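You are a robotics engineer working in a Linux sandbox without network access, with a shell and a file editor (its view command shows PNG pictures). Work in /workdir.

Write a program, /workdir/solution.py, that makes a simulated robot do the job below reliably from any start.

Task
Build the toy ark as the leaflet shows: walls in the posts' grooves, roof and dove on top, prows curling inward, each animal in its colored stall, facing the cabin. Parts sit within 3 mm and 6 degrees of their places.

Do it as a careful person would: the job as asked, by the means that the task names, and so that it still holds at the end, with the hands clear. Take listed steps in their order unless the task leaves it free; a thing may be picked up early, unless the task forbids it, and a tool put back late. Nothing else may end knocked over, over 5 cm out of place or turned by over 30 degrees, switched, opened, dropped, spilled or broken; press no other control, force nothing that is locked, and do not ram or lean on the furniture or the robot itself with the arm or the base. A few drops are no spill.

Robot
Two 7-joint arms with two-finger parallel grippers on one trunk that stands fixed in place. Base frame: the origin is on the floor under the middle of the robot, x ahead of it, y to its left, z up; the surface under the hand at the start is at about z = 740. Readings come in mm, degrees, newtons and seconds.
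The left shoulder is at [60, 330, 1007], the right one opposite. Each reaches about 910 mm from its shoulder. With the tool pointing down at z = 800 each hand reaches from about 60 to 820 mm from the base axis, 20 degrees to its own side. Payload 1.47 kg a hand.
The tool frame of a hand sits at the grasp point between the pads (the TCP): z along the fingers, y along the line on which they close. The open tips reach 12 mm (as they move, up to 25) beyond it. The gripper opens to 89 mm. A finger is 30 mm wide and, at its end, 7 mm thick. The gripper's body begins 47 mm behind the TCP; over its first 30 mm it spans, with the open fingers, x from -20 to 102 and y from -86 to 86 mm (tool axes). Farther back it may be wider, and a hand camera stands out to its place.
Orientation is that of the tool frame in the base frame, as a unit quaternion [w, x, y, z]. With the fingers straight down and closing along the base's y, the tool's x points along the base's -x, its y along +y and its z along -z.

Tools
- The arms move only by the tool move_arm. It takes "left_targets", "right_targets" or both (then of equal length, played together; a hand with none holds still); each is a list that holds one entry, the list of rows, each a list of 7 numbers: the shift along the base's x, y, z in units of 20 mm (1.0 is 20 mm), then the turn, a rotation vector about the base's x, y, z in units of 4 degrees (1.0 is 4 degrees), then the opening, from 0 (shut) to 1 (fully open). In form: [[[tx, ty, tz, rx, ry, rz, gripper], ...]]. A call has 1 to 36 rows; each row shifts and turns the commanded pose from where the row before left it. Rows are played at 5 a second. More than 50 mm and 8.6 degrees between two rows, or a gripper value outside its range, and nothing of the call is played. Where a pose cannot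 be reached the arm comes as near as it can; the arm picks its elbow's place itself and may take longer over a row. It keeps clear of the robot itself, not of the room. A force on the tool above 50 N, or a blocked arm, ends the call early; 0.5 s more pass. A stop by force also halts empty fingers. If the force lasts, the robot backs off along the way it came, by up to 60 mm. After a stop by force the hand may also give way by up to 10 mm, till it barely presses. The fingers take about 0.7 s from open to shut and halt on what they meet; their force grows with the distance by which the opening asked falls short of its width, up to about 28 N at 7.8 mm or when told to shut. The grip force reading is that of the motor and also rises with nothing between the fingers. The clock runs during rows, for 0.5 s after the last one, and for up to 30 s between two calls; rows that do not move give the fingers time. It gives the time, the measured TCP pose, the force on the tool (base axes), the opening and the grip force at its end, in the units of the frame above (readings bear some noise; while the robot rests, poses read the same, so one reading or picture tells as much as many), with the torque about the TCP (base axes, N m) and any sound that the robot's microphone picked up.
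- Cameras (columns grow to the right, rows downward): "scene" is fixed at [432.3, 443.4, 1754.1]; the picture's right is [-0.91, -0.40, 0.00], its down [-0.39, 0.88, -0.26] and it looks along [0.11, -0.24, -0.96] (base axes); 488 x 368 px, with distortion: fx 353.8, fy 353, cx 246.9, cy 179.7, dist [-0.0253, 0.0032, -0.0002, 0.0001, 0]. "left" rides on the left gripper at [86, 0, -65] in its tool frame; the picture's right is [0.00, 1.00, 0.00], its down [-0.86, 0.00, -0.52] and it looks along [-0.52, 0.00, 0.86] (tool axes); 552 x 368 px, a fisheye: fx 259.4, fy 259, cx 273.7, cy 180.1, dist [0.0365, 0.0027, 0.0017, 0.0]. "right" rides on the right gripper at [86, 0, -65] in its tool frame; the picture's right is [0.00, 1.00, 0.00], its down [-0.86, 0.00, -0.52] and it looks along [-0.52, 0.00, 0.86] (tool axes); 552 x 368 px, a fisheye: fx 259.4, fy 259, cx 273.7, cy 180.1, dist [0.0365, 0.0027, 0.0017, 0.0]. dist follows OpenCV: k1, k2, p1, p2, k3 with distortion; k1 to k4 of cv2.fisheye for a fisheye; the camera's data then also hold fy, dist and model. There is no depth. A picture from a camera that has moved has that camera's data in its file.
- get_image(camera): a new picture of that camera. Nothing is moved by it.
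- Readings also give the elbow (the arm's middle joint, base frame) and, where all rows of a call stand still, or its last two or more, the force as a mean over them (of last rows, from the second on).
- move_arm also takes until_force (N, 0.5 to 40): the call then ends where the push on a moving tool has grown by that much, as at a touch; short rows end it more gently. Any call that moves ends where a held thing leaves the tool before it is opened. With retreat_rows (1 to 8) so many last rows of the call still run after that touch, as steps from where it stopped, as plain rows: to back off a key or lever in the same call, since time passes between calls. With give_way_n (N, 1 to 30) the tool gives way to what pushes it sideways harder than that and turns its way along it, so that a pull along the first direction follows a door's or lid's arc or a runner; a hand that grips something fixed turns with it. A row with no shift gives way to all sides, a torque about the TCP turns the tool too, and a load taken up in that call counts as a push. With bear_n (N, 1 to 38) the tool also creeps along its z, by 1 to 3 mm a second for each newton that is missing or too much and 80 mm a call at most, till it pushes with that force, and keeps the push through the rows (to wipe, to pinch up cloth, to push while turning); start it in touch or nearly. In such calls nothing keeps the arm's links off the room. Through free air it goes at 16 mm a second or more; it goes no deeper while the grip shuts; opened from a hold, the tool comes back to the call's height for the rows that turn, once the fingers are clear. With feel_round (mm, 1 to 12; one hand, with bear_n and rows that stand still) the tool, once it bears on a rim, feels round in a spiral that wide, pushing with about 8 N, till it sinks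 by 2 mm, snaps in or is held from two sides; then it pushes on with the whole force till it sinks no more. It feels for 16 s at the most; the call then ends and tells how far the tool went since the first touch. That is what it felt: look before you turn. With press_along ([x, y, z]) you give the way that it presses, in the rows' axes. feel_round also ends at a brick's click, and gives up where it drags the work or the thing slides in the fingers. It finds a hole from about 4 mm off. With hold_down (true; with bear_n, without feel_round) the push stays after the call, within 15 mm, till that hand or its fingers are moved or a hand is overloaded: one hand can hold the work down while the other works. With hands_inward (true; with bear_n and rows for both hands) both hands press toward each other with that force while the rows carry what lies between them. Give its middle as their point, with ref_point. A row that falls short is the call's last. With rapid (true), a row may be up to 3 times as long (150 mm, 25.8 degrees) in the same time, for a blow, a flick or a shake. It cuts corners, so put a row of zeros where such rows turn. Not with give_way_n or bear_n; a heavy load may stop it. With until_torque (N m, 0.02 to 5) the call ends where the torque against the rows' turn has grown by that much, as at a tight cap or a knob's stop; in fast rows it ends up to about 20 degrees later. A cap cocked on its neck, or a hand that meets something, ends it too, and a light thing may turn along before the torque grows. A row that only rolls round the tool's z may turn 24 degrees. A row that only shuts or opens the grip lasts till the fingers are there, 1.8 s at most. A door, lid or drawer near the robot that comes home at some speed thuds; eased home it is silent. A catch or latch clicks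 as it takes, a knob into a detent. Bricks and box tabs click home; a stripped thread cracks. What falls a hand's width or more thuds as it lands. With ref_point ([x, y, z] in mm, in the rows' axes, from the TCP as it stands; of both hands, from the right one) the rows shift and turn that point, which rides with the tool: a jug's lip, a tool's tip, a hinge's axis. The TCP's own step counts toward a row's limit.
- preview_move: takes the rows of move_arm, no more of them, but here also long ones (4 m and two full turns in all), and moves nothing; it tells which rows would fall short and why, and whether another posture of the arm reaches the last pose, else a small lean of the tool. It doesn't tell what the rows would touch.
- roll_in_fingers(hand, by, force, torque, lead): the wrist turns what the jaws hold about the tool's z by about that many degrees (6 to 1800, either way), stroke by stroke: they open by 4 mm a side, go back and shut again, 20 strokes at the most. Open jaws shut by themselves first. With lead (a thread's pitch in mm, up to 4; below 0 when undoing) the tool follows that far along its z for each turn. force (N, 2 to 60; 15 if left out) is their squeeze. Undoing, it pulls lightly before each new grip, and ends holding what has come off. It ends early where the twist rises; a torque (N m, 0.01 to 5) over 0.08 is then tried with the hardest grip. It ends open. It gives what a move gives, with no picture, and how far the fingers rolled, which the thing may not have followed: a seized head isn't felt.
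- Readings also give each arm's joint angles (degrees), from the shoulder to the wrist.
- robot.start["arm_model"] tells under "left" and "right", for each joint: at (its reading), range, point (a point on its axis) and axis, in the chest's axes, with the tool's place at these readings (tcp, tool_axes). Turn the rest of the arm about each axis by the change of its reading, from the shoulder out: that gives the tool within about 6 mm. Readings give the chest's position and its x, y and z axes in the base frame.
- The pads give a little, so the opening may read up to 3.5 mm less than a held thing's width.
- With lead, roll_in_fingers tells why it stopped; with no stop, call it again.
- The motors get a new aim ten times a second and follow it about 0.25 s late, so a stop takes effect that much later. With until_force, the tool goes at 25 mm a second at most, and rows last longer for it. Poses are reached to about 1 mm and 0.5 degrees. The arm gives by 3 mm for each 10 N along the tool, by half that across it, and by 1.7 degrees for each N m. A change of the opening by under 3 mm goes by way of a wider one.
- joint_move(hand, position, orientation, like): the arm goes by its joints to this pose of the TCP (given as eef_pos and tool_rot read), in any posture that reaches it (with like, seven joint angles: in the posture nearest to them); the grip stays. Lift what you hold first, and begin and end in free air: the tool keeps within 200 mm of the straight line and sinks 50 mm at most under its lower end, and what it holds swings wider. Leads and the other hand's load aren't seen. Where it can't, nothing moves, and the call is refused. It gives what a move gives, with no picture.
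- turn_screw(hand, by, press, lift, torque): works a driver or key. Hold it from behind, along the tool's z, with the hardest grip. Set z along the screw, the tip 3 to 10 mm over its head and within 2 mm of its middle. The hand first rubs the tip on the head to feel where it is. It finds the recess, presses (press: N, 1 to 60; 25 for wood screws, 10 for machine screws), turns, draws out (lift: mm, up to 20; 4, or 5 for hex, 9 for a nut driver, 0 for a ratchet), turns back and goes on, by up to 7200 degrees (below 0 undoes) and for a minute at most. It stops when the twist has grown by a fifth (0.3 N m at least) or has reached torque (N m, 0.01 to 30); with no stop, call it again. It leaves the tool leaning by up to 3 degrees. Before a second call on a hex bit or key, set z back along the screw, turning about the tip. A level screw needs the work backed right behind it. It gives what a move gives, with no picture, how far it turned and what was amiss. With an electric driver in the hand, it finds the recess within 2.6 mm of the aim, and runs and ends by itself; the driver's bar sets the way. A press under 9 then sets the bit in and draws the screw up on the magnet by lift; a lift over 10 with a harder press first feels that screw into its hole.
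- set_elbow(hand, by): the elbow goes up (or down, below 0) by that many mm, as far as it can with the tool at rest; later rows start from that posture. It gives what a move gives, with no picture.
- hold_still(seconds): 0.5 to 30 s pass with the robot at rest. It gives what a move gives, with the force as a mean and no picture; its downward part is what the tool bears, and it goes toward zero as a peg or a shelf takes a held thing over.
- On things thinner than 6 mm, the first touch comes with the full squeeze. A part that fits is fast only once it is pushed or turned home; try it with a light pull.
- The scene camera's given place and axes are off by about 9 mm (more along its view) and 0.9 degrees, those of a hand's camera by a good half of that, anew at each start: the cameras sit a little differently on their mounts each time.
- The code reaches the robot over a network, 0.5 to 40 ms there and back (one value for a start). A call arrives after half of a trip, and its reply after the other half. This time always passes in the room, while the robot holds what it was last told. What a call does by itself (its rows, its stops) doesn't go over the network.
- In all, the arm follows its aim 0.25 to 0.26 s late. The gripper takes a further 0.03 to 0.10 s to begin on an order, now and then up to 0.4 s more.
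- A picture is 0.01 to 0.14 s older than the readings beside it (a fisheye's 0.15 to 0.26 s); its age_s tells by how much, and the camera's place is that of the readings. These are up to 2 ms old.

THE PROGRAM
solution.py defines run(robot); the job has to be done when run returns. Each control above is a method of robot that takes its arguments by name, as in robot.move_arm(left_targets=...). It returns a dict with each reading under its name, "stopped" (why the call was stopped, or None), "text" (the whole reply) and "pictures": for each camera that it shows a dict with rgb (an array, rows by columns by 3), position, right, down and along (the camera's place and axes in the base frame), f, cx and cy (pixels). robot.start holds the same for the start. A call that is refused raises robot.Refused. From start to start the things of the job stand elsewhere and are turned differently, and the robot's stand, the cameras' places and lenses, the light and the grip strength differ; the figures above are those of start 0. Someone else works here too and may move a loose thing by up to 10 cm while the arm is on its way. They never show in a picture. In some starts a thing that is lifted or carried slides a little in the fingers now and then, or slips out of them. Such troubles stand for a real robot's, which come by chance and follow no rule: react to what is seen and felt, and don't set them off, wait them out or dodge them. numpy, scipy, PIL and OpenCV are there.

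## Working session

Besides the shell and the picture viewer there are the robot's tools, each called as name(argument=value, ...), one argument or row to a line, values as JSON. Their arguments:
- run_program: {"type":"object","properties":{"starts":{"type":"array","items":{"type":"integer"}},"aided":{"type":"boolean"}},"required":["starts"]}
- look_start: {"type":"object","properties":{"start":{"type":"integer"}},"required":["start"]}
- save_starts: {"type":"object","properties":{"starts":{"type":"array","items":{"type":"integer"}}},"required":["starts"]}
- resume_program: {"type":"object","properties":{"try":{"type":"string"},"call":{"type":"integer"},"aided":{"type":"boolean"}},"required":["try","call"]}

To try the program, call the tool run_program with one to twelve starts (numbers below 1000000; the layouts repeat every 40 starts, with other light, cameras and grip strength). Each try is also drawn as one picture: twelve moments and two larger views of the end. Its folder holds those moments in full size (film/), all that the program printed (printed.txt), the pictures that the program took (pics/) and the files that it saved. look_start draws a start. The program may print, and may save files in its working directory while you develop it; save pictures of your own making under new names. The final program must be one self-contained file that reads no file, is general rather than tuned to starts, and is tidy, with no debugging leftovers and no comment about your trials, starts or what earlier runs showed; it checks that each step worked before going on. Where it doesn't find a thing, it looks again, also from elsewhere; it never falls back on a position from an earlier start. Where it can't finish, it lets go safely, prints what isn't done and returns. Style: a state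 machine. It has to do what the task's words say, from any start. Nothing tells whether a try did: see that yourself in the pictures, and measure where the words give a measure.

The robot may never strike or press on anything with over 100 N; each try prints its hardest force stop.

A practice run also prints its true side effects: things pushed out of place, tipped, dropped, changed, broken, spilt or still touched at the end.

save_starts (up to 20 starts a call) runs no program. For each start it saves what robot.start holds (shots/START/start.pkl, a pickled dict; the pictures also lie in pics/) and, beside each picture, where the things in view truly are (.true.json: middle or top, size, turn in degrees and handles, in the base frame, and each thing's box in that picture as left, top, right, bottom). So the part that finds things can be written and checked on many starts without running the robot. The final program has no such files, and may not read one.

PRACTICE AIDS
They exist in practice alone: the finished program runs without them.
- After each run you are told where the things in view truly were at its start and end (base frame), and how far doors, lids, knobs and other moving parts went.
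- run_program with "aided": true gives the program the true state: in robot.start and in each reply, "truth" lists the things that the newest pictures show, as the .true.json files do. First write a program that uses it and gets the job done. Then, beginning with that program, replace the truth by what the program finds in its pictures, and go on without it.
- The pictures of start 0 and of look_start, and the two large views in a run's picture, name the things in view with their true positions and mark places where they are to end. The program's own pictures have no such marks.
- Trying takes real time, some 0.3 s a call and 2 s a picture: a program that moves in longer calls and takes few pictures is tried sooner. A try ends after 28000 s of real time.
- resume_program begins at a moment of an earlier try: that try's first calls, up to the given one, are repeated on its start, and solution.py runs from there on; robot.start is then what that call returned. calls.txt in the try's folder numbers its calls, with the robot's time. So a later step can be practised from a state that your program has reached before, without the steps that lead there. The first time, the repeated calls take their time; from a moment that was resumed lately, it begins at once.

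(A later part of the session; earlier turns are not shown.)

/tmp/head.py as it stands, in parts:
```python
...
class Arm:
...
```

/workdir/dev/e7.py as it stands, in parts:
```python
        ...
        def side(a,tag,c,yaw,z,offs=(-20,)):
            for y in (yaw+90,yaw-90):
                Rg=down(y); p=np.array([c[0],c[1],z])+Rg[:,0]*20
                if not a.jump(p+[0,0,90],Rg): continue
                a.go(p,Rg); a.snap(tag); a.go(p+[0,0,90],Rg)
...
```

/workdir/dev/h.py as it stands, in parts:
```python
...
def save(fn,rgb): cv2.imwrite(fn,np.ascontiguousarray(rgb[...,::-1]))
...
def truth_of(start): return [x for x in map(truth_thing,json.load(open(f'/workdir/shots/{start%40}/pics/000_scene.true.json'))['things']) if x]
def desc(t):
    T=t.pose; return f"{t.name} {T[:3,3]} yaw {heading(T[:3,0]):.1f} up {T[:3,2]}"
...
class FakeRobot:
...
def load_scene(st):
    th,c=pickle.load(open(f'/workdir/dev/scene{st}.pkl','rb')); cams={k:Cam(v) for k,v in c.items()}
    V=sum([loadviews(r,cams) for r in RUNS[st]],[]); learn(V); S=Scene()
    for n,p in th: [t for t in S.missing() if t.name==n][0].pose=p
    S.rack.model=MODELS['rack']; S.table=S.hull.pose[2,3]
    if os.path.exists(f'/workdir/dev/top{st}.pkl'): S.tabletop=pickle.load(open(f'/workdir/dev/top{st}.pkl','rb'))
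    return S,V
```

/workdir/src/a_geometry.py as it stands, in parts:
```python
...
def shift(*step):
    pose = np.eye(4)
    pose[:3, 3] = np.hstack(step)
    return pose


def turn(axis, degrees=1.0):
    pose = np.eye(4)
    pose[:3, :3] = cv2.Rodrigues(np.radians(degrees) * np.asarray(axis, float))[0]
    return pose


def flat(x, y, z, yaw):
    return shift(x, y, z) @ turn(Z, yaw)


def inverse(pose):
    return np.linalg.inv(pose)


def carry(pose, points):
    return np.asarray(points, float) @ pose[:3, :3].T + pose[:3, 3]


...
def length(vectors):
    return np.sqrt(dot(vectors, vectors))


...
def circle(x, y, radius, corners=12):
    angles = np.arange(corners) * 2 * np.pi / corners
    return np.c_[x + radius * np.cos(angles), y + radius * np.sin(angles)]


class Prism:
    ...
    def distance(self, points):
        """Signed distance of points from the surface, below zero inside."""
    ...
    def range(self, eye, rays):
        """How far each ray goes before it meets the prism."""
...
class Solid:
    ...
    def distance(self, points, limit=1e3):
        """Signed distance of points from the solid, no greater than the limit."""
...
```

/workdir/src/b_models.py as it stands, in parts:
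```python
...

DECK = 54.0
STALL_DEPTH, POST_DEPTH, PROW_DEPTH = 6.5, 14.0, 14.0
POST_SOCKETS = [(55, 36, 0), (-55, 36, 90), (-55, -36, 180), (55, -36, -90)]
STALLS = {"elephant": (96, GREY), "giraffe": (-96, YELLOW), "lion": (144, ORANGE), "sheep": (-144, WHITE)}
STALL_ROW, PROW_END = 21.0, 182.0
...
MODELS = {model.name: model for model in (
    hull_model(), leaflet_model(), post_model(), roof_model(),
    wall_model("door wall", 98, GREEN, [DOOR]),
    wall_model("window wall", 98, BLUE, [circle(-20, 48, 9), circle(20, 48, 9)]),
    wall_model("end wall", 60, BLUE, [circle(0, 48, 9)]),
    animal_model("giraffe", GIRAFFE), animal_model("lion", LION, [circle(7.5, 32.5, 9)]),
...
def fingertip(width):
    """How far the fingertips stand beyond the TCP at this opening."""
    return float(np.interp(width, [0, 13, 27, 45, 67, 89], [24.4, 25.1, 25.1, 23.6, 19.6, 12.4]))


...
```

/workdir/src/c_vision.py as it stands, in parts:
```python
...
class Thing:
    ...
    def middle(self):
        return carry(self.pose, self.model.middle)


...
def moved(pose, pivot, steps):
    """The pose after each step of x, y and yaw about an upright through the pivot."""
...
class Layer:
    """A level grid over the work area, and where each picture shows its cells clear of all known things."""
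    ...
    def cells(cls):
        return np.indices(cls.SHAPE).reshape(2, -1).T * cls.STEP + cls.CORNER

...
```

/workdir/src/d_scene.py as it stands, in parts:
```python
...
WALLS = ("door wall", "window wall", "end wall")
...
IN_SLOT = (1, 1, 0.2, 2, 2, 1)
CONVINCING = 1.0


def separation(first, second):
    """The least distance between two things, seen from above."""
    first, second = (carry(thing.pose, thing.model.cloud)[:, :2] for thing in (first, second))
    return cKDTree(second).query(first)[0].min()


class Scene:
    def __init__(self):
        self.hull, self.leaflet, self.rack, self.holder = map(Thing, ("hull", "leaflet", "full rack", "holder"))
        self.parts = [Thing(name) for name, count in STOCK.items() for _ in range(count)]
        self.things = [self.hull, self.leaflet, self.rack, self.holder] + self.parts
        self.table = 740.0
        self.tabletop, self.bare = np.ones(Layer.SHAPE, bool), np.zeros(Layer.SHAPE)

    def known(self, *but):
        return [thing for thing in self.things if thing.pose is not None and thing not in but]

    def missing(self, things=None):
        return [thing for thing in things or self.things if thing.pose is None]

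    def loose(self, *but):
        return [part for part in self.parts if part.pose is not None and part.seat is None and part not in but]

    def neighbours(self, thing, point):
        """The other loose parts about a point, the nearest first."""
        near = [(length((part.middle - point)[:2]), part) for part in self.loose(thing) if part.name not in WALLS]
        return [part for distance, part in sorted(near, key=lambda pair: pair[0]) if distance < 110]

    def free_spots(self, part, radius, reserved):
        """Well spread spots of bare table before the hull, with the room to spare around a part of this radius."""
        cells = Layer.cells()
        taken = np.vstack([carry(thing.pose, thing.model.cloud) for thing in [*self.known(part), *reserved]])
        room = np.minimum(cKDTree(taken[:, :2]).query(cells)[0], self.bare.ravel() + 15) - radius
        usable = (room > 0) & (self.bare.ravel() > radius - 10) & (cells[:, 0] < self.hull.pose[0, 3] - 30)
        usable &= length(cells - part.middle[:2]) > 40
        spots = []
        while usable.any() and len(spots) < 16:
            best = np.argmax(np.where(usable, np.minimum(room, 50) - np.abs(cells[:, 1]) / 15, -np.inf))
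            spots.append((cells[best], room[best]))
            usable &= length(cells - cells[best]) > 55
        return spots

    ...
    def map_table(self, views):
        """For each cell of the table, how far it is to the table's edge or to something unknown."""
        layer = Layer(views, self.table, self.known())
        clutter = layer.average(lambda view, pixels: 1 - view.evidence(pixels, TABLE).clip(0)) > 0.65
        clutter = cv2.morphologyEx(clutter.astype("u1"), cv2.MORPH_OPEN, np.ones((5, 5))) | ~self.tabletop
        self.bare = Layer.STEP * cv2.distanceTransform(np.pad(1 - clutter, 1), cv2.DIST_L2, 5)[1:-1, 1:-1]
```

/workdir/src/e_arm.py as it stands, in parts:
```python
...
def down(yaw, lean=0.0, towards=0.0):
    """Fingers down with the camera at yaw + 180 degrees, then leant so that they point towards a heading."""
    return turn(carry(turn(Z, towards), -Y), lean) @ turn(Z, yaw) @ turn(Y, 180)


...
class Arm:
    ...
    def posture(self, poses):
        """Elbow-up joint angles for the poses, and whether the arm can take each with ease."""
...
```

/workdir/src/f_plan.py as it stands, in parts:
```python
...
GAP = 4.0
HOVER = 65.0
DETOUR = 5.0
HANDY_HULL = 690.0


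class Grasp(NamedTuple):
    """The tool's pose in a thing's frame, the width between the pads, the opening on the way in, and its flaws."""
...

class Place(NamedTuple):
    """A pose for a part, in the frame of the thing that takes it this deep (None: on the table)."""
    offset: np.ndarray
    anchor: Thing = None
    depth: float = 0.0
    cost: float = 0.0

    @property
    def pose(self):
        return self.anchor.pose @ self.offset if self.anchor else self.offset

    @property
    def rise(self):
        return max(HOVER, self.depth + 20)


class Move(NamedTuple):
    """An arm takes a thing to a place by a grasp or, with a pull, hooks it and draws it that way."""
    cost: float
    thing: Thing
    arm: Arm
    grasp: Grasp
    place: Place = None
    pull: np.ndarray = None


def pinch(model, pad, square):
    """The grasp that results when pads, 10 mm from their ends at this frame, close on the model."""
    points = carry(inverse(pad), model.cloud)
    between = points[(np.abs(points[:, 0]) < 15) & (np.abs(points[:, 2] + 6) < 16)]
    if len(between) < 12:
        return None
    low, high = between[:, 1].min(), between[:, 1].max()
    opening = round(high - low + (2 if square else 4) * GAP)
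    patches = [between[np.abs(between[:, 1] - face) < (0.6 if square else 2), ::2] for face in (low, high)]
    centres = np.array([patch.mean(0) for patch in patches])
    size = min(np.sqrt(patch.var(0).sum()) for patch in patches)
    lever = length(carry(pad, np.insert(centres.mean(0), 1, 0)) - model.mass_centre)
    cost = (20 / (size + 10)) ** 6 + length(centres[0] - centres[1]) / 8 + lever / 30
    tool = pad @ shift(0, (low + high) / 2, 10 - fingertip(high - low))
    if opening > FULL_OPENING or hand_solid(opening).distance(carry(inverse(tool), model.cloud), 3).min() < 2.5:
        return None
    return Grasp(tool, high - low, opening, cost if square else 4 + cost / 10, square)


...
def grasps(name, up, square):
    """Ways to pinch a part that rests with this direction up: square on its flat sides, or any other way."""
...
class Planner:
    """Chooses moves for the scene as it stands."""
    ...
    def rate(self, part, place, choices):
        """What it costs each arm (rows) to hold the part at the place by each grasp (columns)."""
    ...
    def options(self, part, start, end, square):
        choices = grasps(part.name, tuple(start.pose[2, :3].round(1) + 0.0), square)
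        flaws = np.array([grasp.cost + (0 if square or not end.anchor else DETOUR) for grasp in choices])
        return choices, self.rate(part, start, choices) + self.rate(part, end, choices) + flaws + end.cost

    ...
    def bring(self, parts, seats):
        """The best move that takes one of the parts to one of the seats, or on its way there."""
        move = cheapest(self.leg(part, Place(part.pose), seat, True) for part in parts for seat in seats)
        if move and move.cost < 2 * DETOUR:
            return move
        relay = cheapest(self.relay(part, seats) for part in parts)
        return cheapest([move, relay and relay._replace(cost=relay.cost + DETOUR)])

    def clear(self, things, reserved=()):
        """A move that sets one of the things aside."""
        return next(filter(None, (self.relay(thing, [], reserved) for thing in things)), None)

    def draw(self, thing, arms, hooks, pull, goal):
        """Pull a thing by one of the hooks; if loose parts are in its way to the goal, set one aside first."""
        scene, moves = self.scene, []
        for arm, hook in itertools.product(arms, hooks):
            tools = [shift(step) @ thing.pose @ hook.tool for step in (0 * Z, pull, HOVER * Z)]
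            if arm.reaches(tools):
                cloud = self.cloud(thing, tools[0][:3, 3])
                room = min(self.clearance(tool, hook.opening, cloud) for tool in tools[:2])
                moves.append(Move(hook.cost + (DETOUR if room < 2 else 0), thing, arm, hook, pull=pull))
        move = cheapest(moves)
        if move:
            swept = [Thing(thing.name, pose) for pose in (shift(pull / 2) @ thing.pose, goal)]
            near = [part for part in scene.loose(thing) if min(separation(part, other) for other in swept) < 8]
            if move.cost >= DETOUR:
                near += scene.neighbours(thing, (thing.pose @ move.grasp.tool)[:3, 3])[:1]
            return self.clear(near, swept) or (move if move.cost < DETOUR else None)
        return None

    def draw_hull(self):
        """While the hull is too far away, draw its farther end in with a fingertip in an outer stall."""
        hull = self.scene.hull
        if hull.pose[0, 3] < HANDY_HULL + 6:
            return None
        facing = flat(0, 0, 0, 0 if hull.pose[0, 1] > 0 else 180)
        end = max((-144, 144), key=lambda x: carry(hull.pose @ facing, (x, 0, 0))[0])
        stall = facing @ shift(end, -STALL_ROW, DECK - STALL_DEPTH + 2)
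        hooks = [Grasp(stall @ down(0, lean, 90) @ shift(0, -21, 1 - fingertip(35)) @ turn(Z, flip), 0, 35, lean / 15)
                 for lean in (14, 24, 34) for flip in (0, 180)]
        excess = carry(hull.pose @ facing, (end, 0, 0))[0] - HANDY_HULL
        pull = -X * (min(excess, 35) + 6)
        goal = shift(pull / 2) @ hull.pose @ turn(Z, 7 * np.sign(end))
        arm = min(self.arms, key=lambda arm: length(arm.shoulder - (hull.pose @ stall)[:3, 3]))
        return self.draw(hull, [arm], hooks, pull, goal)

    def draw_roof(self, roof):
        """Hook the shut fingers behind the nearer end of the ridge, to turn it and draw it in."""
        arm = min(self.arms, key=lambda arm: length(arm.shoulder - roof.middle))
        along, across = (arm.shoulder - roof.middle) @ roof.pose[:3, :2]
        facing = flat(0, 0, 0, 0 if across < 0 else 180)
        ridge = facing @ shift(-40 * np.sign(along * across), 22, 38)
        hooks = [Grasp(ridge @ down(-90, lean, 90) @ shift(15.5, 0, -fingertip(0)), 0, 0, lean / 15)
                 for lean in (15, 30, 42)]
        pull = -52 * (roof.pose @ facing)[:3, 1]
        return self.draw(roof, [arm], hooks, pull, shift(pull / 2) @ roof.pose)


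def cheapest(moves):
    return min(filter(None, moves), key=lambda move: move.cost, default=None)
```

View /workdir/view/a.png

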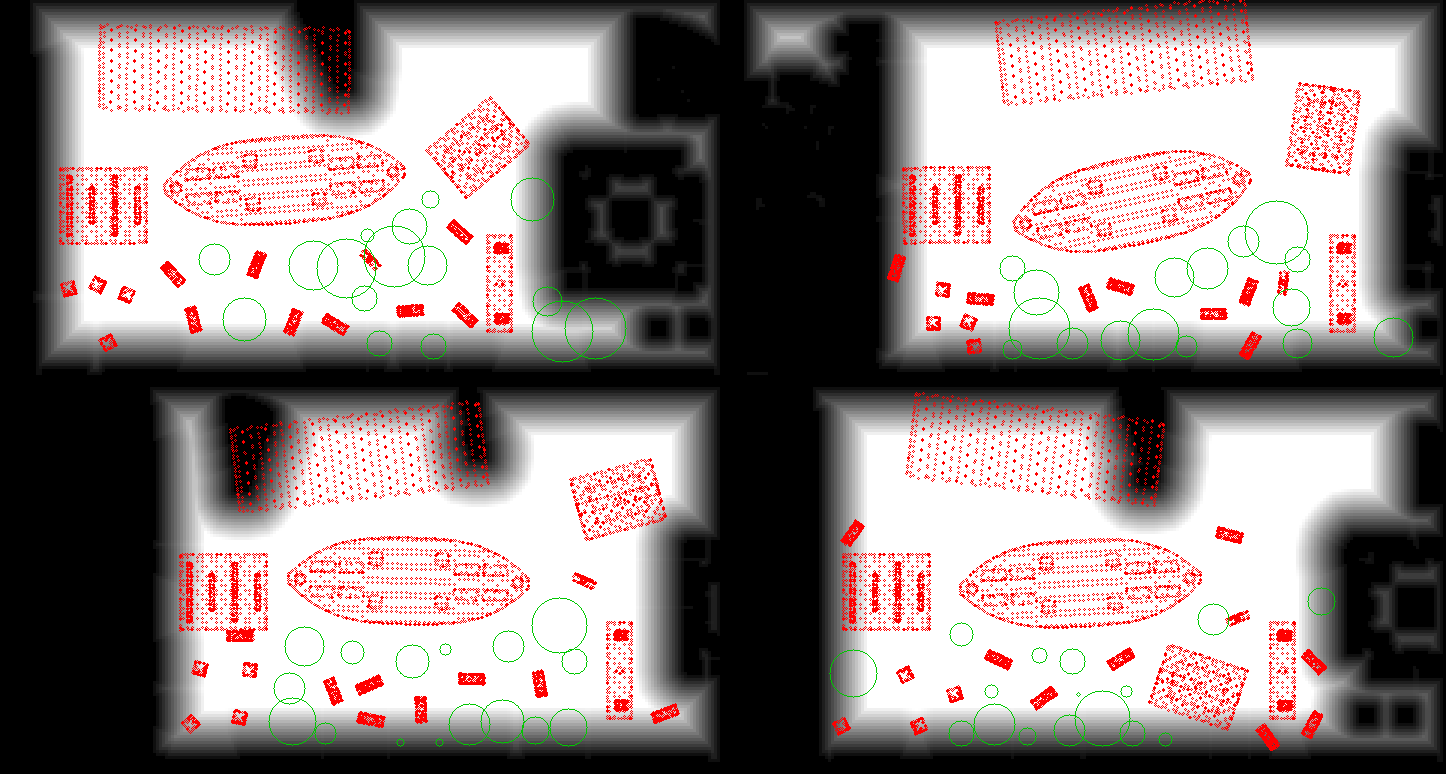

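```bash
cd /workdir; python - <<'E'
p='/workdir/src/f_plan.py'; s=open(p).read()
s=s.replace('''    size = min(np.sqrt(patch.var(0).sum()) for patch in patches)
''','''    size = min(2 * np.abs(np.linalg.det(np.cov(patch.T, bias=True))) ** 0.25 for patch in patches)
''')
s=s.replace("cost = (20 / (size + 10)) ** 6 + length(centres[0] - centres[1]) / 8 + lever / 30","cost = (22 / (size + 10)) ** 5 + length(centres[0] - centres[1]) / 8 + (lever + abs(centres[0, 0])) / 30")
s=s.replace('''def cheapest(moves):''','''    def next_move(self, job):
        """What to do next for the job: make the hull and the parts easy to reach, then bring a part to its seat."""
        scene, hull = self.scene, self.scene.hull
        parts = [part for part in scene.loose() if part.name == job.name]
        behind = [part for part in scene.loose() if part.name not in (*WALLS, "roof") and
                  part.middle[0] > hull.middle[0] and abs(part.middle[1] - hull.middle[1]) < 260]
        return (self.draw_hull() or self.clear(behind) or self.bring(parts, scene.seats(job)) or
                (self.draw_roof(*parts) if job.name == "roof" else None) or
                self.clear(other for part in parts for other in scene.neighbours(part, part.middle)))


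def cheapest(moves):''').replace('''        return self.draw(roof, [arm], hooks, pull, shift(pull / 2) @ roof.pose)


    def next''','''        return self.draw(roof, [arm], hooks, pull, shift(pull / 2) @ roof.pose)

    def next''')
# Place lives with the scene
i=s.index("class Place("); j=s.index("class Move(")
place=s[i:j]; s=s[:i]+s[j:]
s=s.replace("HOVER = 65.0\n","")
open(p,'w').write(s)
p='/workdir/src/d_scene.py'; s=open(p).read()
s=s.replace("(self.bare.ravel() > radius - 10)","(self.bare.ravel() > radius + 5)")
s=s.replace('''CONVINCING = 1.0

''','''CONVINCING = 1.0
HOVER = 65.0


class Job(NamedTuple):
    """A part's seat on the hull (the dove's: on the roof), how deep it goes in, and what must be there before."""
    name: str
    x: float
    y: float
    yaw: float
    rim: float
    depth: float
    needs: tuple = ()


JOBS = [*(Job("post", x, y, yaw, DECK, POST_DEPTH) for x, y, yaw in POST_SOCKETS),
        *(Job(name, x, y, yaw, DECK + CABIN, CABIN, ("post",)) for name, x, y, yaw in (
            ("window wall", 0, 36, 0), ("door wall", 0, -36, 0), ("end wall", 55, 0, 90), ("end wall", -55, 0, 90))),
        *(Job(name, x, y, 180 if x > 0 else 0, DECK, STALL_DEPTH)
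          for name, (x, _) in STALLS.items() for y in (STALL_ROW, -STALL_ROW)),
        Job("prow", PROW_END, 0, 0, DECK, PROW_DEPTH), Job("prow", -PROW_END, 0, 180, DECK, PROW_DEPTH),
        Job("roof", 0, 0, 0, DECK + CABIN, PLUG_DEPTH, ("post", *WALLS)),
        Job("dove", 0, 0, 0, RIDGE, PEG_DEPTH, ("roof",))]


'''+place[:-1])
s=s.replace('''    def neighbours(self''','''    def seats(self, job):
        """The job's place; for a part that is the same from both sides, also turned round."""
        anchor = next(part for part in self.parts if part.name == "roof") if job.name == "dove" else self.hull
        back = 180 if job.name == "dove" and anchor.pose[:3, 0] @ self.hull.pose[:3, 0] < 0 else 0
        return [Place(flat(job.x, job.y, job.rim - job.depth, job.yaw + back + yaw), anchor, job.depth)
                for yaw in ((0, 180) if job.name in (*WALLS, "roof") else (0,))]

    def neighbours(self''')
open(p,'w').write(s)
p='/workdir/src/b_models.py'; s=open(p).read()
s=s.replace('''DECK = 54.0
STALL_DEPTH, POST_DEPTH, PROW_DEPTH = 6.5, 14.0, 14.0''','''DECK, CABIN, RIDGE = 54.0, 72.0, 50.0
STALL_DEPTH, POST_DEPTH, PROW_DEPTH, PLUG_DEPTH, PEG_DEPTH = 6.5, 14.0, 14.0, 10.0, 14.0''')
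open(p,'w').write(s)
E
cat > dev/dry.py <<'E'
exec(open('/workdir/dev/h.py').read())
if os.environ.get('HH'): HANDY_HULL=float(os.environ['HH'])
def fake_scene(st):
    if os.path.exists(f'/workdir/dev/scene{st}.pkl') and st not in(26,35):
        S,V=load_scene(st); S.map_table(V)
        if not S.missing(): return S
    S=Scene(); rng=np.random.default_rng(st)
    for t in truth_of(st):
        x=[x for x in S.missing() if x.name==t.name][0]; x.pose=t.pose
    door=[x for x in S.parts if x.name=='door wall'][0]; pr=[x for x in S.parts if x.name=='prow']
    S.rack.pose=shift(door.pose[0,3],door.pose[1,3]+19,740); S.rack.model=MODELS['rack']
    S.holder.pose=shift((pr[0].pose[:2,3]+pr[1].pose[:2,3])/2,740)
    far=max([t.middle[0] for t in S.loose() if abs(t.middle[1]-S.hull.middle[1])<230]+[0])
    S.leaflet.pose=shift(max(S.hull.pose[0,3]+130,far+30),S.hull.pose[1,3],740)
    c=Layer.cells(); front=S.rack.pose[0,3]-265
    S.bare=np.minimum.reduce([c[:,0]-front,S.rack.pose[1,3]+100-c[:,1],c[:,1]-S.holder.pose[1,3]+70]).clip(0).reshape(Layer.SHAPE)
    for x in S.missing():
        while True:
            T=Thing(x.name,flat(rng.uniform(front+20,front+220),rng.uniform(S.holder.pose[1,3]-80,S.rack.pose[1,3]+40),740,rng.uniform(0,360)))
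            if all(separation(T,o)>22 and length((T.middle-o.middle)[:2])>45 for o in S.known()) and (S.known()[0].model.distance(carry(inverse(S.hull.pose),T.middle[None]))>20) and all(o.model.distance(carry(inverse(o.pose),[T.pose[:3,3]+[0,0,12]]))[0]>20 for o in S.known()): break
        x.pose=T.pose
    return S
def dry(st,verbose=False):
    S=fake_scene(st); arms=[Arm(FakeRobot(st),s) for s in('left','right')]; out=[]; t=time.process_time(); x0=S.hull.pose[0,3]; n=0
    for job in JOBS:
        for k in range(22):
            if any(p.name in job.needs for p in S.loose()): out.append(f'SKIP:{job.name}'); break
            m=Planner(S,arms).next_move(job)
            if m is None: out.append(f'FAIL:{job.name}'); break
            T=m.thing; lean=lambda P:round(np.degrees(np.arccos(-(P@m.grasp.tool)[2,2].clip(-1,1))))
            if m.pull is not None:
                hook=(T.pose@m.grasp.tool@[0,0,25,1])[:3]-T.middle; tq=np.cross(hook,m.pull)[2]; c2=(120 if T.name=='hull' else 45)**2; e=tq/length(m.pull)
                f=(1-6/length(m.pull))/(1+e*e/c2); new=moved(T.pose,T.middle,[(*m.pull[:2]*f,np.degrees(tq*f/c2))])[0]
                out.append(f'draw-{T.name[0]}{m.arm.side[0]}{lean(T.pose)}'); T.pose=new; continue
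            txt=f'{T.name[:3]}{m.arm.side[0].upper()}{lean(T.pose)}/{lean(m.place.pose)}({m.cost:.0f})'+('' if m.grasp.square else 'ROUGH')
            T.pose=m.place.pose; n+=1
            if not m.place.cost:
                T.seat=job
                if verbose or m.cost>6: out.append(txt)
                break
            out.append('>'+txt+('@slot' if m.place.anchor else ''))
        else: out.append(f'LOOP:{job.name}')
    print(st,f'hull {x0:.0f}>{S.hull.pose[0,3]:.0f},{S.hull.pose[1,3]:.0f} n={n} {time.process_time()-t:.0f}s',' '.join(out),flush=True)
if __name__=='__main__':
    for st in map(int,sys.argv[1:]): dry(st,len(sys.argv)<4)
E
export OMP_NUM_THREADS=1 OPENBLAS_NUM_THREADS=1; (python dev/dry.py 0 3 > /tmp/o1 2>&1 &  python dev/dry.py 7 22 > /tmp/o2 2>&1; wait); cat /tmp/o1 /tmp/o2
```

```text
0 hull 717>694,163 n=20 35s draw-hl14 draw-hl14 posL12/12(2) posL0/0(1) posL0/0(1) posL0/0(1) winL12/12(2) dooL1/0(1) endL0/0(1) endL0/0(1) eleL12/12(2) eleL0/0(1) girL0/0(1) girL12/12(2) lioL24/24(3) lioR12/12(1) sheL0/0(1) sheL0/0(1) proR12/12(2) proL0/0(1) rooL36/36(7) dovL0/0(1)
3 hull 728>695,-79 n=17 33s draw-hr14 draw-hl14 >girL0/0(1) draw-hr14 >girR36/36(9)ROUGH posR12/12(2) posL24/24(3) posL12/12(2) >lioL12/12(1) FAIL:post SKIP:window wall SKIP:door wall SKIP:end wall SKIP:end wall eleR0/0(1) >eleL24/24(8) eleR0/0(1) girL24/24(3) girR12/12(3) lioR24/24(3) lioR24/24(3) sheL12/12(2) sheR12/12(3) proR0/0(1) proR36/36(5) SKIP:roof SKIP:dove
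7 hull 694>694,-44 n=17 28s posR12/12(2) posL12/12(2) posL0/0(1) posL12/12(2) FAIL:window wall dooL12/12(2) endL24/24(5) endL12/12(2) eleR0/0(1) eleR0/0(1) girL12/12(2) girL12/12(2) lioR0/0(1) lioR0/0(1) sheL12/12(2) sheL24/24(3) proR0/0(1) proR36/36(6) SKIP:roof SKIP:dove
22 hull 743>693,-29 n=19 31s draw-hl14 draw-hl14 draw-hr14 >eleR0/0(1) draw-hl14 posL0/0(1) posL12/12(2) posR24/24(3) posL12/12(2) winL12/12(2) FAIL:door wall endL12/12(2) endL24/24(4) eleL0/0(1) eleL12/12(1) girR0/0(1) girR12/12(2) lioL12/12(2) >lioR0/0(7) lioL0/0(1) sheR0/0(1) sheR0/0(1) proR45/45(7) proR0/0(1) SKIP:roof SKIP:dove
```

```bash
cd /workdir; cat > /tmp/t14.py <<'E'
exec(open('/workdir/dev/h.py').read())
arms=[Arm(FakeRobot(0),s) for s in('left','right')]
S=Scene(); S.hull.pose=flat(0,0,740,0); roof=[p for p in S.parts if p.name=='roof'][0]
def cost(job,which):
    P=Planner(S,arms); part=Thing(job.name); G=grasps(job.name,(0,0,1.),True); roof.pose=S.hull.pose@shift(0,0,116)
    c=np.min([P.rate(part,s._replace(cost=1),G)+np.array([g.cost for g in G]) for s in S.seats(job)],0).min(1)
    return c[which].min()
for yaw in (-90,-95,-85):
  print('yaw',yaw,'cols hx',list(range(640,741,20)),' wall/endwall/roof/dove')
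  for hy in (-80,-50,-20,10,40,70,100,140,170):
    row=[]
    for hx in range(640,741,20):
        S.hull.pose=flat(hx,hy,740,yaw)
        row.append('%3.1f/%3.1f/%3.1f/%3.1f'%(cost(JOBS[4],[0]),cost(JOBS[6],[0]),cost(JOBS[-2],[0,1]),cost(JOBS[-1],[0,1])))
    print('%4d'%hy,'  '.join(row))
E
python /tmp/t14.py
```

```text
yaw -90 cols hx [640, 660, 680, 700, 720, 740]  wall/endwall/roof/dove
 -80 2.0/1.6/1.8/0.7  2.6/1.7/1.8/0.8  3.5/2.1/2.2/0.9  4.6/2.4/2.9/1.3  inf/2.7/3.7/2.0  inf/3.2/5.1/2.9
 -50 1.6/1.3/1.8/0.7  2.3/1.6/2.0/0.8  2.9/1.6/2.6/1.1  4.1/1.9/3.2/1.5  inf/2.4/4.0/2.2  inf/2.6/5.3/3.3
 -20 1.5/1.1/1.9/0.8  1.8/1.2/2.4/0.9  2.6/1.6/3.0/1.3  3.5/1.6/3.5/1.8  inf/1.9/4.4/2.5  inf/2.4/5.9/3.6
  10 1.0/1.1/2.0/0.8  1.6/1.1/2.5/1.0  2.2/1.2/3.2/1.3  3.0/1.6/3.6/1.9  4.5/1.6/4.7/2.6  inf/1.8/6.0/3.7
  40 0.9/1.0/1.8/0.7  1.3/1.1/2.1/0.8  1.8/1.1/2.7/1.2  2.7/1.2/3.3/1.5  4.1/1.6/4.1/2.3  inf/1.6/5.4/3.4
  70 0.8/0.8/1.8/0.7  1.0/1.0/1.9/0.8  1.6/1.1/2.3/0.9  2.4/1.1/3.1/1.3  3.9/1.2/3.8/2.1  inf/1.6/5.1/3.0
 100 0.7/0.8/1.8/0.7  0.9/0.9/1.8/0.7  1.3/1.1/2.0/0.8  2.1/1.1/2.7/1.2  3.3/1.1/3.5/1.8  inf/1.3/5.0/2.8
 140 0.7/0.8/1.8/0.7  0.7/0.8/1.8/0.7  1.0/0.9/1.8/0.7  1.8/1.1/2.2/0.9  3.1/1.1/3.2/1.5  inf/1.1/4.4/2.6
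 170 0.7/0.8/1.8/0.7  0.7/0.8/1.8/0.7  1.0/0.8/1.8/0.7  1.6/1.0/2.0/0.8  3.1/1.1/2.8/1.5  inf/1.1/4.1/2.6
yaw -95 cols hx [640, 660, 680, 700, 720, 740]  wall/endwall/roof/dove
 -80 2.5/1.6/1.8/0.7  3.2/1.6/1.8/0.8  4.5/1.8/2.2/0.8  inf/2.2/2.8/1.3  inf/2.4/3.3/1.6  inf/2.7/4.1/2.3
 -50 1.9/1.2/1.8/0.7  2.7/1.4/2.0/0.8  3.9/1.6/2.5/1.0  inf/1.7/3.1/1.3  inf/2.1/3.5/1.9  inf/2.4/4.7/2.5
 -20 1.6/1.1/1.9/0.8  2.2/1.1/2.3/0.8  3.1/1.4/2.8/1.3  inf/1.6/3.2/1.5  inf/1.7/3.8/2.1  inf/2.1/4.8/2.8
  10 1.2/1.1/2.0/0.8  1.8/1.1/2.6/1.1  2.8/1.1/3.1/1.3  4.2/1.3/3.5/1.8  inf/1.6/4.3/2.3  inf/1.7/5.1/3.2
  40 1.0/1.0/1.8/0.7  1.5/1.1/2.2/0.8  2.3/1.1/2.9/1.3  3.9/1.1/3.6/1.9  inf/1.4/4.7/2.6  inf/1.6/5.5/3.5
  70 0.8/0.8/1.8/0.7  1.1/1.0/1.9/0.8  1.9/1.1/2.4/1.0  3.1/1.1/3.4/1.6  inf/1.2/5.0/2.7  inf/1.5/6.4/4.3
 100 0.7/0.8/1.8/0.7  1.0/0.8/1.8/0.7  1.6/1.0/2.1/0.9  2.9/1.1/2.9/1.4  inf/1.1/4.0/2.5  inf/1.2/6.4/inf
 140 0.7/0.8/1.8/0.7  0.7/0.8/1.8/0.7  1.2/0.8/1.8/0.7  2.3/1.1/2.3/1.1  inf/1.1/3.7/2.0  inf/1.1/6.4/4.1
 170 0.7/0.8/1.8/0.7  0.7/0.8/1.8/0.7  1.0/0.8/1.8/0.7  1.9/1.0/2.0/0.9  inf/1.1/3.2/1.8  inf/1.1/6.4/inf
yaw -85 cols hx [640, 660, 680, 700, 720, 740]  wall/endwall/roof/dove
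 -80 1.7/1.6/1.8/0.7  2.4/2.0/1.8/0.8  2.8/2.4/2.3/1.0  3.7/2.6/3.2/1.6  4.7/3.1/4.3/2.6  inf/3.6/8.3/4.9
 -50 1.5/1.4/1.8/0.7  1.8/1.6/2.1/0.8  2.5/1.8/2.8/1.3  3.2/2.3/3.5/1.8  4.2/2.5/4.8/2.7  inf/2.9/5.8/3.6
 -20 1.2/1.1/2.0/0.8  1.6/1.3/2.5/1.0  2.2/1.6/3.2/1.3  2.7/1.7/3.6/1.9  3.8/2.2/4.6/2.3  inf/2.4/5.2/3.2
  10 1.0/1.1/2.0/0.8  1.5/1.1/2.5/0.9  1.8/1.3/3.0/1.3  2.5/1.6/3.3/1.5  3.3/1.7/4.0/2.1  4.7/2.1/4.9/2.9
  40 0.9/1.1/1.8/0.7  1.1/1.1/2.1/0.8  1.6/1.1/2.6/1.0  2.2/1.3/3.2/1.3  3.0/1.6/3.7/1.9  4.3/1.7/4.7/2.5
  70 0.8/0.9/1.8/0.7  0.9/1.1/1.9/0.8  1.4/1.1/2.3/0.8  1.9/1.1/2.9/1.3  2.7/1.4/3.4/1.6  4.1/1.6/4.2/2.3
 100 0.7/0.8/1.8/0.7  0.9/0.9/1.8/0.7  1.1/1.1/2.0/0.8  1.7/1.1/2.6/1.0  2.6/1.2/3.2/1.4  3.9/1.5/4.0/2.2
 140 0.7/0.8/1.8/0.7  0.7/0.8/1.8/0.7  1.0/1.0/1.8/0.7  1.5/1.1/2.2/0.8  2.3/1.1/2.9/1.3  3.6/1.2/3.7/2.0
 170 0.7/0.8/1.8/0.7  0.7/0.8/1.8/0.7  0.9/0.8/1.8/0.7  1.3/1.1/2.0/0.8  2.1/1.1/2.7/1.2  3.6/1.1/3.6/1.8
```

```bash
cd /workdir; python - <<'E'
p='/workdir/src/f_plan.py'; s=open(p).read()
i=s.index("    def draw_hull(self):"); j=s.index("    def draw_roof(")
s=s[:i]+'''    def draw_hull(self):
        """If the arm at the rack could hardly set the far wall, draw an end of the hull in by an outer stall."""
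        hull, wall = self.scene.hull, Thing("door wall")
        hand = self.arms.index(self.nearest_arm(self.scene.rack.middle))
        facing = flat(0, 0, 0, 0 if hull.pose[0, 1] > 0 else 180)
        seat = Place(facing @ shift(0, 36, DECK), hull, CABIN, 1.0)
        if self.options(wall, seat, seat, True)[1][hand].min() < 7.5 and hull.pose[0, 3] < 712:
            return None
        end = -144 * self.arms[hand].sign
        end *= 1 if (hull.pose @ facing)[0, 0] * np.sign(end) > -0.08 else -1
        stall = facing @ shift(end, -STALL_ROW, DECK - STALL_DEPTH + 2)
        hooks = [Grasp(stall @ down(0, lean, 90) @ shift(0, -21, 1 - fingertip(35)) @ turn(Z, flip), 0, 35, lean / 15)
                 for lean in (14, 24, 34) for flip in (0, 180)]
        return self.draw(hull, hooks, -42 * X, shift(-17 * X) @ hull.pose @ turn(Z, 9 * np.sign(end)))

'''+s[j:]
s=s.replace("HANDY_HULL = 690.0\n","")
s=s.replace('''    def draw(self, thing, arms, hooks, pull, goal):''','''    def nearest_arm(self, point):
        return min(self.arms, key=lambda arm: length(arm.shoulder - point))

    def draw(self, thing, hooks, pull, goal):''')
s=s.replace('''        scene, moves = self.scene, []
        for arm, hook in itertools.product(arms, hooks):''','''        scene, arm, moves = self.scene, self.nearest_arm((thing.pose @ hooks[0].tool)[:3, 3]), []
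        for hook in hooks:''')
s=s.replace('''        arm = min(self.arms, key=lambda arm: length(arm.shoulder - roof.middle))
        along, across = (arm.shoulder - roof.middle) @ roof.pose[:3, :2]''','''        along, across = (self.nearest_arm(roof.middle).shoulder - roof.middle) @ roof.pose[:3, :2]''')
s=s.replace("self.draw(roof, [arm], hooks,","self.draw(roof, hooks,")
s=s.replace('''        return (self.draw_hull() or self.clear(behind) or self.bring(parts, scene.seats(job)) or
                (self.draw_roof(*parts) if job.name == "roof" else None) or
                self.clear(other for part in parts for other in scene.neighbours(part, part.middle)))''','''        begun = any(part.seat for part in scene.parts)
        return ((None if begun else self.draw_hull()) or self.clear(behind) or self.bring(parts, scene.seats(job)) or
                (self.draw_roof(*parts) if job.name == "roof" else self.draw_hull()) or
                self.clear(other for part in parts for other in scene.neighbours(part, part.middle)))''')
open(p,'w').write(s)
E
export OMP_NUM_THREADS=1 OPENBLAS_NUM_THREADS=1; (timeout 570 python dev/dry.py 1 3 7 11 17 22 26 30 32 2 4 5 6 8 > /tmp/o1 2>&1 &  timeout 570 python dev/dry.py 9 10 12 13 14 15 16 18 19 20 21 23 24 25 > /tmp/o2 2>&1; wait); cat /tmp/o1 /tmp/o2
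```

```text
1 hull 681>681,-45 n=17 33s FAIL:end wall SKIP:roof SKIP:dove
3 hull 728>684,-79 n=17 27s draw-hl14 >girL0/0(1) draw-hr14 draw-hl14 >girR36/36(9)ROUGH >lioL12/12(1) FAIL:post SKIP:window wall SKIP:door wall SKIP:end wall SKIP:end wall >eleL24/24(8) SKIP:roof SKIP:dove
7 hull 694>694,-44 n=17 28s FAIL:window wall proR36/36(6) SKIP:roof SKIP:dove
11 hull 728>699,22 n=15 48s >girR0/0(1) draw-hl14 >eleL0/0(1) draw-hr14 >sheR36/36(8)ROUGH >sheL0/0(1) FAIL:post FAIL:post FAIL:post SKIP:window wall SKIP:door wall SKIP:end wall SKIP:end wall girR45/45(7) proL37/36(6) SKIP:roof SKIP:dove
9 hull 683>683,46 n=20 36s proL45/45(8) draw-rr42
10 hull 675>675,-50 n=17 26s FAIL:window wall SKIP:roof SKIP:dove
12 hull 717>702,140 n=42 327s draw-hl14 >girL0/0(1) >lioL0/0(1) >lioL0/0(1) >lioL0/0(1) >lioL0/0(1) >lioL0/0(1) >lioL0/0(1) >lioL0/0(1) >lioL0/0(1) >lioL0/0(1) >lioL0/0(1) >lioL0/0(1) >lioL0/0(1) >lioL0/0(1) >lioL0/0(1) >lioL0/0(1) >lioL0/0(1) >lioL0/0(1) >lioL0/0(1) >lioL0/0(1) >lioL0/0(1) >lioL0/0(1) LOOP:elephant rooL36/36(7) >dovR36/36(12)@slot
13 hull 675>675,150 n=21 36s >rooR0/0(12)
14 hull 722>708,69 n=21 37s >eleR0/0(1) >eleL12/12(1) draw-hr14 FAIL:window wall >girR0/0(8) >proR0/0(10)@slot SKIP:roof SKIP:dove
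15 hull 715>701,157 n=21 29s draw-hl14 >rooR0/0(9)
16 hull 661>661,136 n=20 25s 
```

```bash
cd /workdir; python - <<'E'
p='dev/dry.py'; s=open(p).read()
s=s.replace('''            if m is None: out.append(f'FAIL:{job.name}'); break''','''            if os.environ.get('WHY') and (m is None or k==6): why(S,arms,job); return
            if m is None: out.append(f'FAIL:{job.name}'); break''')
s=s.replace("def dry(",'''def topview(S,fn):
    im=np.dstack([(S.bare*3).clip(0,60)]*3).astype('u1'); im=cv2.resize(im,None,fx=5,fy=5,interpolation=0)
    for t in S.known():
        for p in carry(t.pose,t.model.cloud): cv2.circle(im,tuple((p[:2]-Layer.CORNER).astype(int)[::-1].tolist()),1,COLS[t.model.paint].tolist())
    save(fn,im[::-1,::-1])
def why(S,arms,job):
    P=Planner(S,arms); print('WHY',job.name,desc(S.hull)); topview(S,'/workdir/view/a.png')
    for part in [p for p in S.loose() if p.name==job.name]:
        for seat in S.seats(job):
            st=Place(part.pose); G,c=P.options(part,st,seat,True); a=P.rate(part,st,G); b=P.rate(part,seat,G)
            print(desc(part),'pick',np.isfinite(a).sum(1),a.min(1),'seat',np.isfinite(b).sum(1),b.min(1),'both',np.isfinite(c).sum(1),c.min(1))
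            for r,k in list(zip(*np.unravel_index(np.argsort(c,None)[:4],c.shape))):
                if np.isfinite(c[r,k]):
                    for pl in (st,seat):
                        t=pl.pose@G[k].tool; J,ok=arms[r].posture([t,shift(0,0,pl.rise)@t]); print('    ',r,c[r,k].round(1),t[:3,3],t[:3,2],J.round(0).tolist(),ok)
def dry(''')
open(p,'w').write(s)
E
export OMP_NUM_THREADS=1 WHY=1; (python dev/dry.py 1 7 > /tmp/o1 2>&1 &  python dev/dry.py 3 > /tmp/o2 2>&1; wait); cat /tmp/o1 /tmp/o2 | cut -c1-230
```

```text
WHY end wall hull [681. -45. 740.] yaw -78.0 up [0. 0. 1.]
end wall [675. 284. 746.] yaw 0.0 up [0. 0. 1.] pick [120   0] [ 0. inf] seat [ 2 20] [2.92 0.25] both [2 0] [ 6. inf]
     0 6.0 [666.34 284.   825.82] [ 0.59  0.   -0.81] [[-3.0, 27.0, 0.0, 118.0, -72.0, -2.0, -110.0], [2.0, 17.0, 0.0, 125.0, -25.0, 2.0, -153.0]] [False False]
     0 6.0 [ 683.97 -100.6   873.82] [ 0.57  0.12 -0.81] [[41.0, 50.0, 0.0, 67.0, -40.0, 46.0, -103.0], [42.0, 46.0, 0.0, 61.0, -35.0, 55.0, -111.0]] [ True  True]
     0 6.0 [666.34 284.   825.82] [ 0.59  0.   -0.81] [[-3.0, 27.0, 0.0, 118.0, -72.0, -2.0, 70.0], [2.0, 17.0, 0.0, 125.0, -25.0, 2.0, 27.0]] [False False]
     0 6.0 [ 683.97 -100.6   873.82] [ 0.57  0.12 -0.81] [[41.0, 50.0, 0.0, 67.0, -40.0, 46.0, 77.0], [42.0, 46.0, 0.0, 61.0, -35.0, 55.0, 69.0]] [ True  True]
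end wall [675. 284. 746.] yaw 0.0 up [0. 0. 1.] pick [120   0] [ 0. inf] seat [ 2 20] [2.92 0.25] both [0 0] [inf inf]
end wall [675. 208. 746.] yaw 0.0 up [0. 0. 1.] pick [120  28] [0.   1.79] seat [ 2 20] [2.92 0.25] both [2 0] [ 6. inf]
     0 6.0 [666.34 208.   825.82] [ 0.59  0.   -0.81] [[6.0, 28.0, 0.0, 115.0, -72.0, 4.0, -103.0], [9.0, 18.0, 0.0, 120.0, -43.0, 7.0, -130.0]] [False  True]
     0 6.0 [ 683.97 -100.6   873.82] [ 0.57  0.12 -0.81] [[41.0, 50.0, 0.0, 67.0, -40.0, 46.0, -103.0], [42.0, 46.0, 0.0, 61.0, -35.0, 55.0, -111.0]] [ True  True]
     0 6.0 [666.34 208.   825.82] [ 0.59  0.   -0.81] [[6.0, 28.0, 0.0, 115.0, -72.0, 4.0, 77.0], [9.0, 18.0, 0.0, 120.0, -43.0, 7.0, 50.0]] [False  True]
     0 6.0 [ 683.97 -100.6   873.82] [ 0.57  0.12 -0.81] [[41.0, 50.0, 0.0, 67.0, -40.0, 46.0, 77.0], [42.0, 46.0, 0.0, 61.0, -35.0, 55.0, 69.0]] [ True  True]
end wall [675. 208. 746.] yaw 0.0 up [0. 0. 1.] pick [120  28] [0.   1.79] seat [ 2 20] [2.92 0.25] both [0 0] [inf inf]
WHY window wall hull [694.13 -43.83 739.85] yaw -91.2 up [-0.  0.  1.]
window wall [674.94 322.54 745.74] yaw 0.1 up [ 0.   -0.01  1.  ] pick [118   0] [ 0. inf] seat [ 6 28] [2.96 1.37] both [6 0] [6.58  inf]
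     0 6.6 [664.61 322.03 816.84] [ 0.71  0.01 -0.71] [[-0.0, 29.0, 0.0, 107.0, -171.0, 1.0, 171.0], [-6.0, 22.0, 0.0, 110.0, -132.0, -5.0, 128.0]] [False False]
     0 6.6 [730.33 -34.16 864.95] [-0.01 -0.71 -0.71] [[18.0, 61.0, 0.0, 51.0, 50.0, 63.0, -95.0], [17.0, 57.0, 0.0, 44.0, 46.0, 71.0, -87.0]] [ True  True]
     0 6.9 [664.61 322.03 816.84] [ 0.71  0.01 -0.71] [[2.0, 30.0, 0.0, 131.0, 4.0, -26.0, 178.0], [3.0, 19.0, 0.0, 132.0, 7.0, -16.0, 174.0]] [False False]
     0 6.9 [730.33 -34.16 864.95] [-0.01 -0.71 -0.71] [[18.0, 61.0, 0.0, 51.0, 50.0, 63.0, 85.0], [17.0, 57.0, 0.0, 44.0, 46.0, 71.0, 93.0]] [ True  True]
     0 7.0 [664.63 321.97 824.84] [ 0.71  0.01 -0.71] [[-1.0, 28.0, 0.0, 106.0, -170.0, -0.0, 169.0], [3.0, 18.0, 0.0, 132.0, 9.0, -15.0, -7.0]] [False False]
     0 7.0 [730.33 -34.17 872.94] [-0.01 -0.71 -0.71] [[18.0, 61.0, 0.0, 51.0, 49.0, 63.0, -94.0], [17.0, 57.0, 0.0, 43.0, 46.0, 72.0, -86.0]] [ True  True]
     0 7.0 [664.63 321.97 824.84] [ 0.71  0.01 -0.71] [[2.0, 28.0, 0.0, 131.0, 4.0, -25.0, 177.0], [3.0, 18.0, 0.0, 132.0, 9.0, -15.0, 173.0]] [False False]
     0 7.0 [730.33 -34.17 872.94] [-0.01 -0.71 -0.71] [[18.0, 61.0, 0.0, 51.0, 49.0, 63.0, 86.0], [17.0, 57.0, 0.0, 43.0, 46.0, 72.0, 94.0]] [ True  True]
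window wall [674.94 322.54 745.74] yaw 0.1 up [ 0.   -0.01  1.  ] pick [118   0] [ 0. inf] seat [ 6 28] [2.96 1.37] both [0 0] [inf inf]
WHY post hull [683.78 -78.56 739.87] yaw -81.2 up [-0.  0.  1.]
post [565.03 140.81 825.87] yaw -155.4 up [ 0.  0. -1.] pick [319 185] [0.  0.1] seat [0 0] [inf inf] both [0 0] [inf inf]
```

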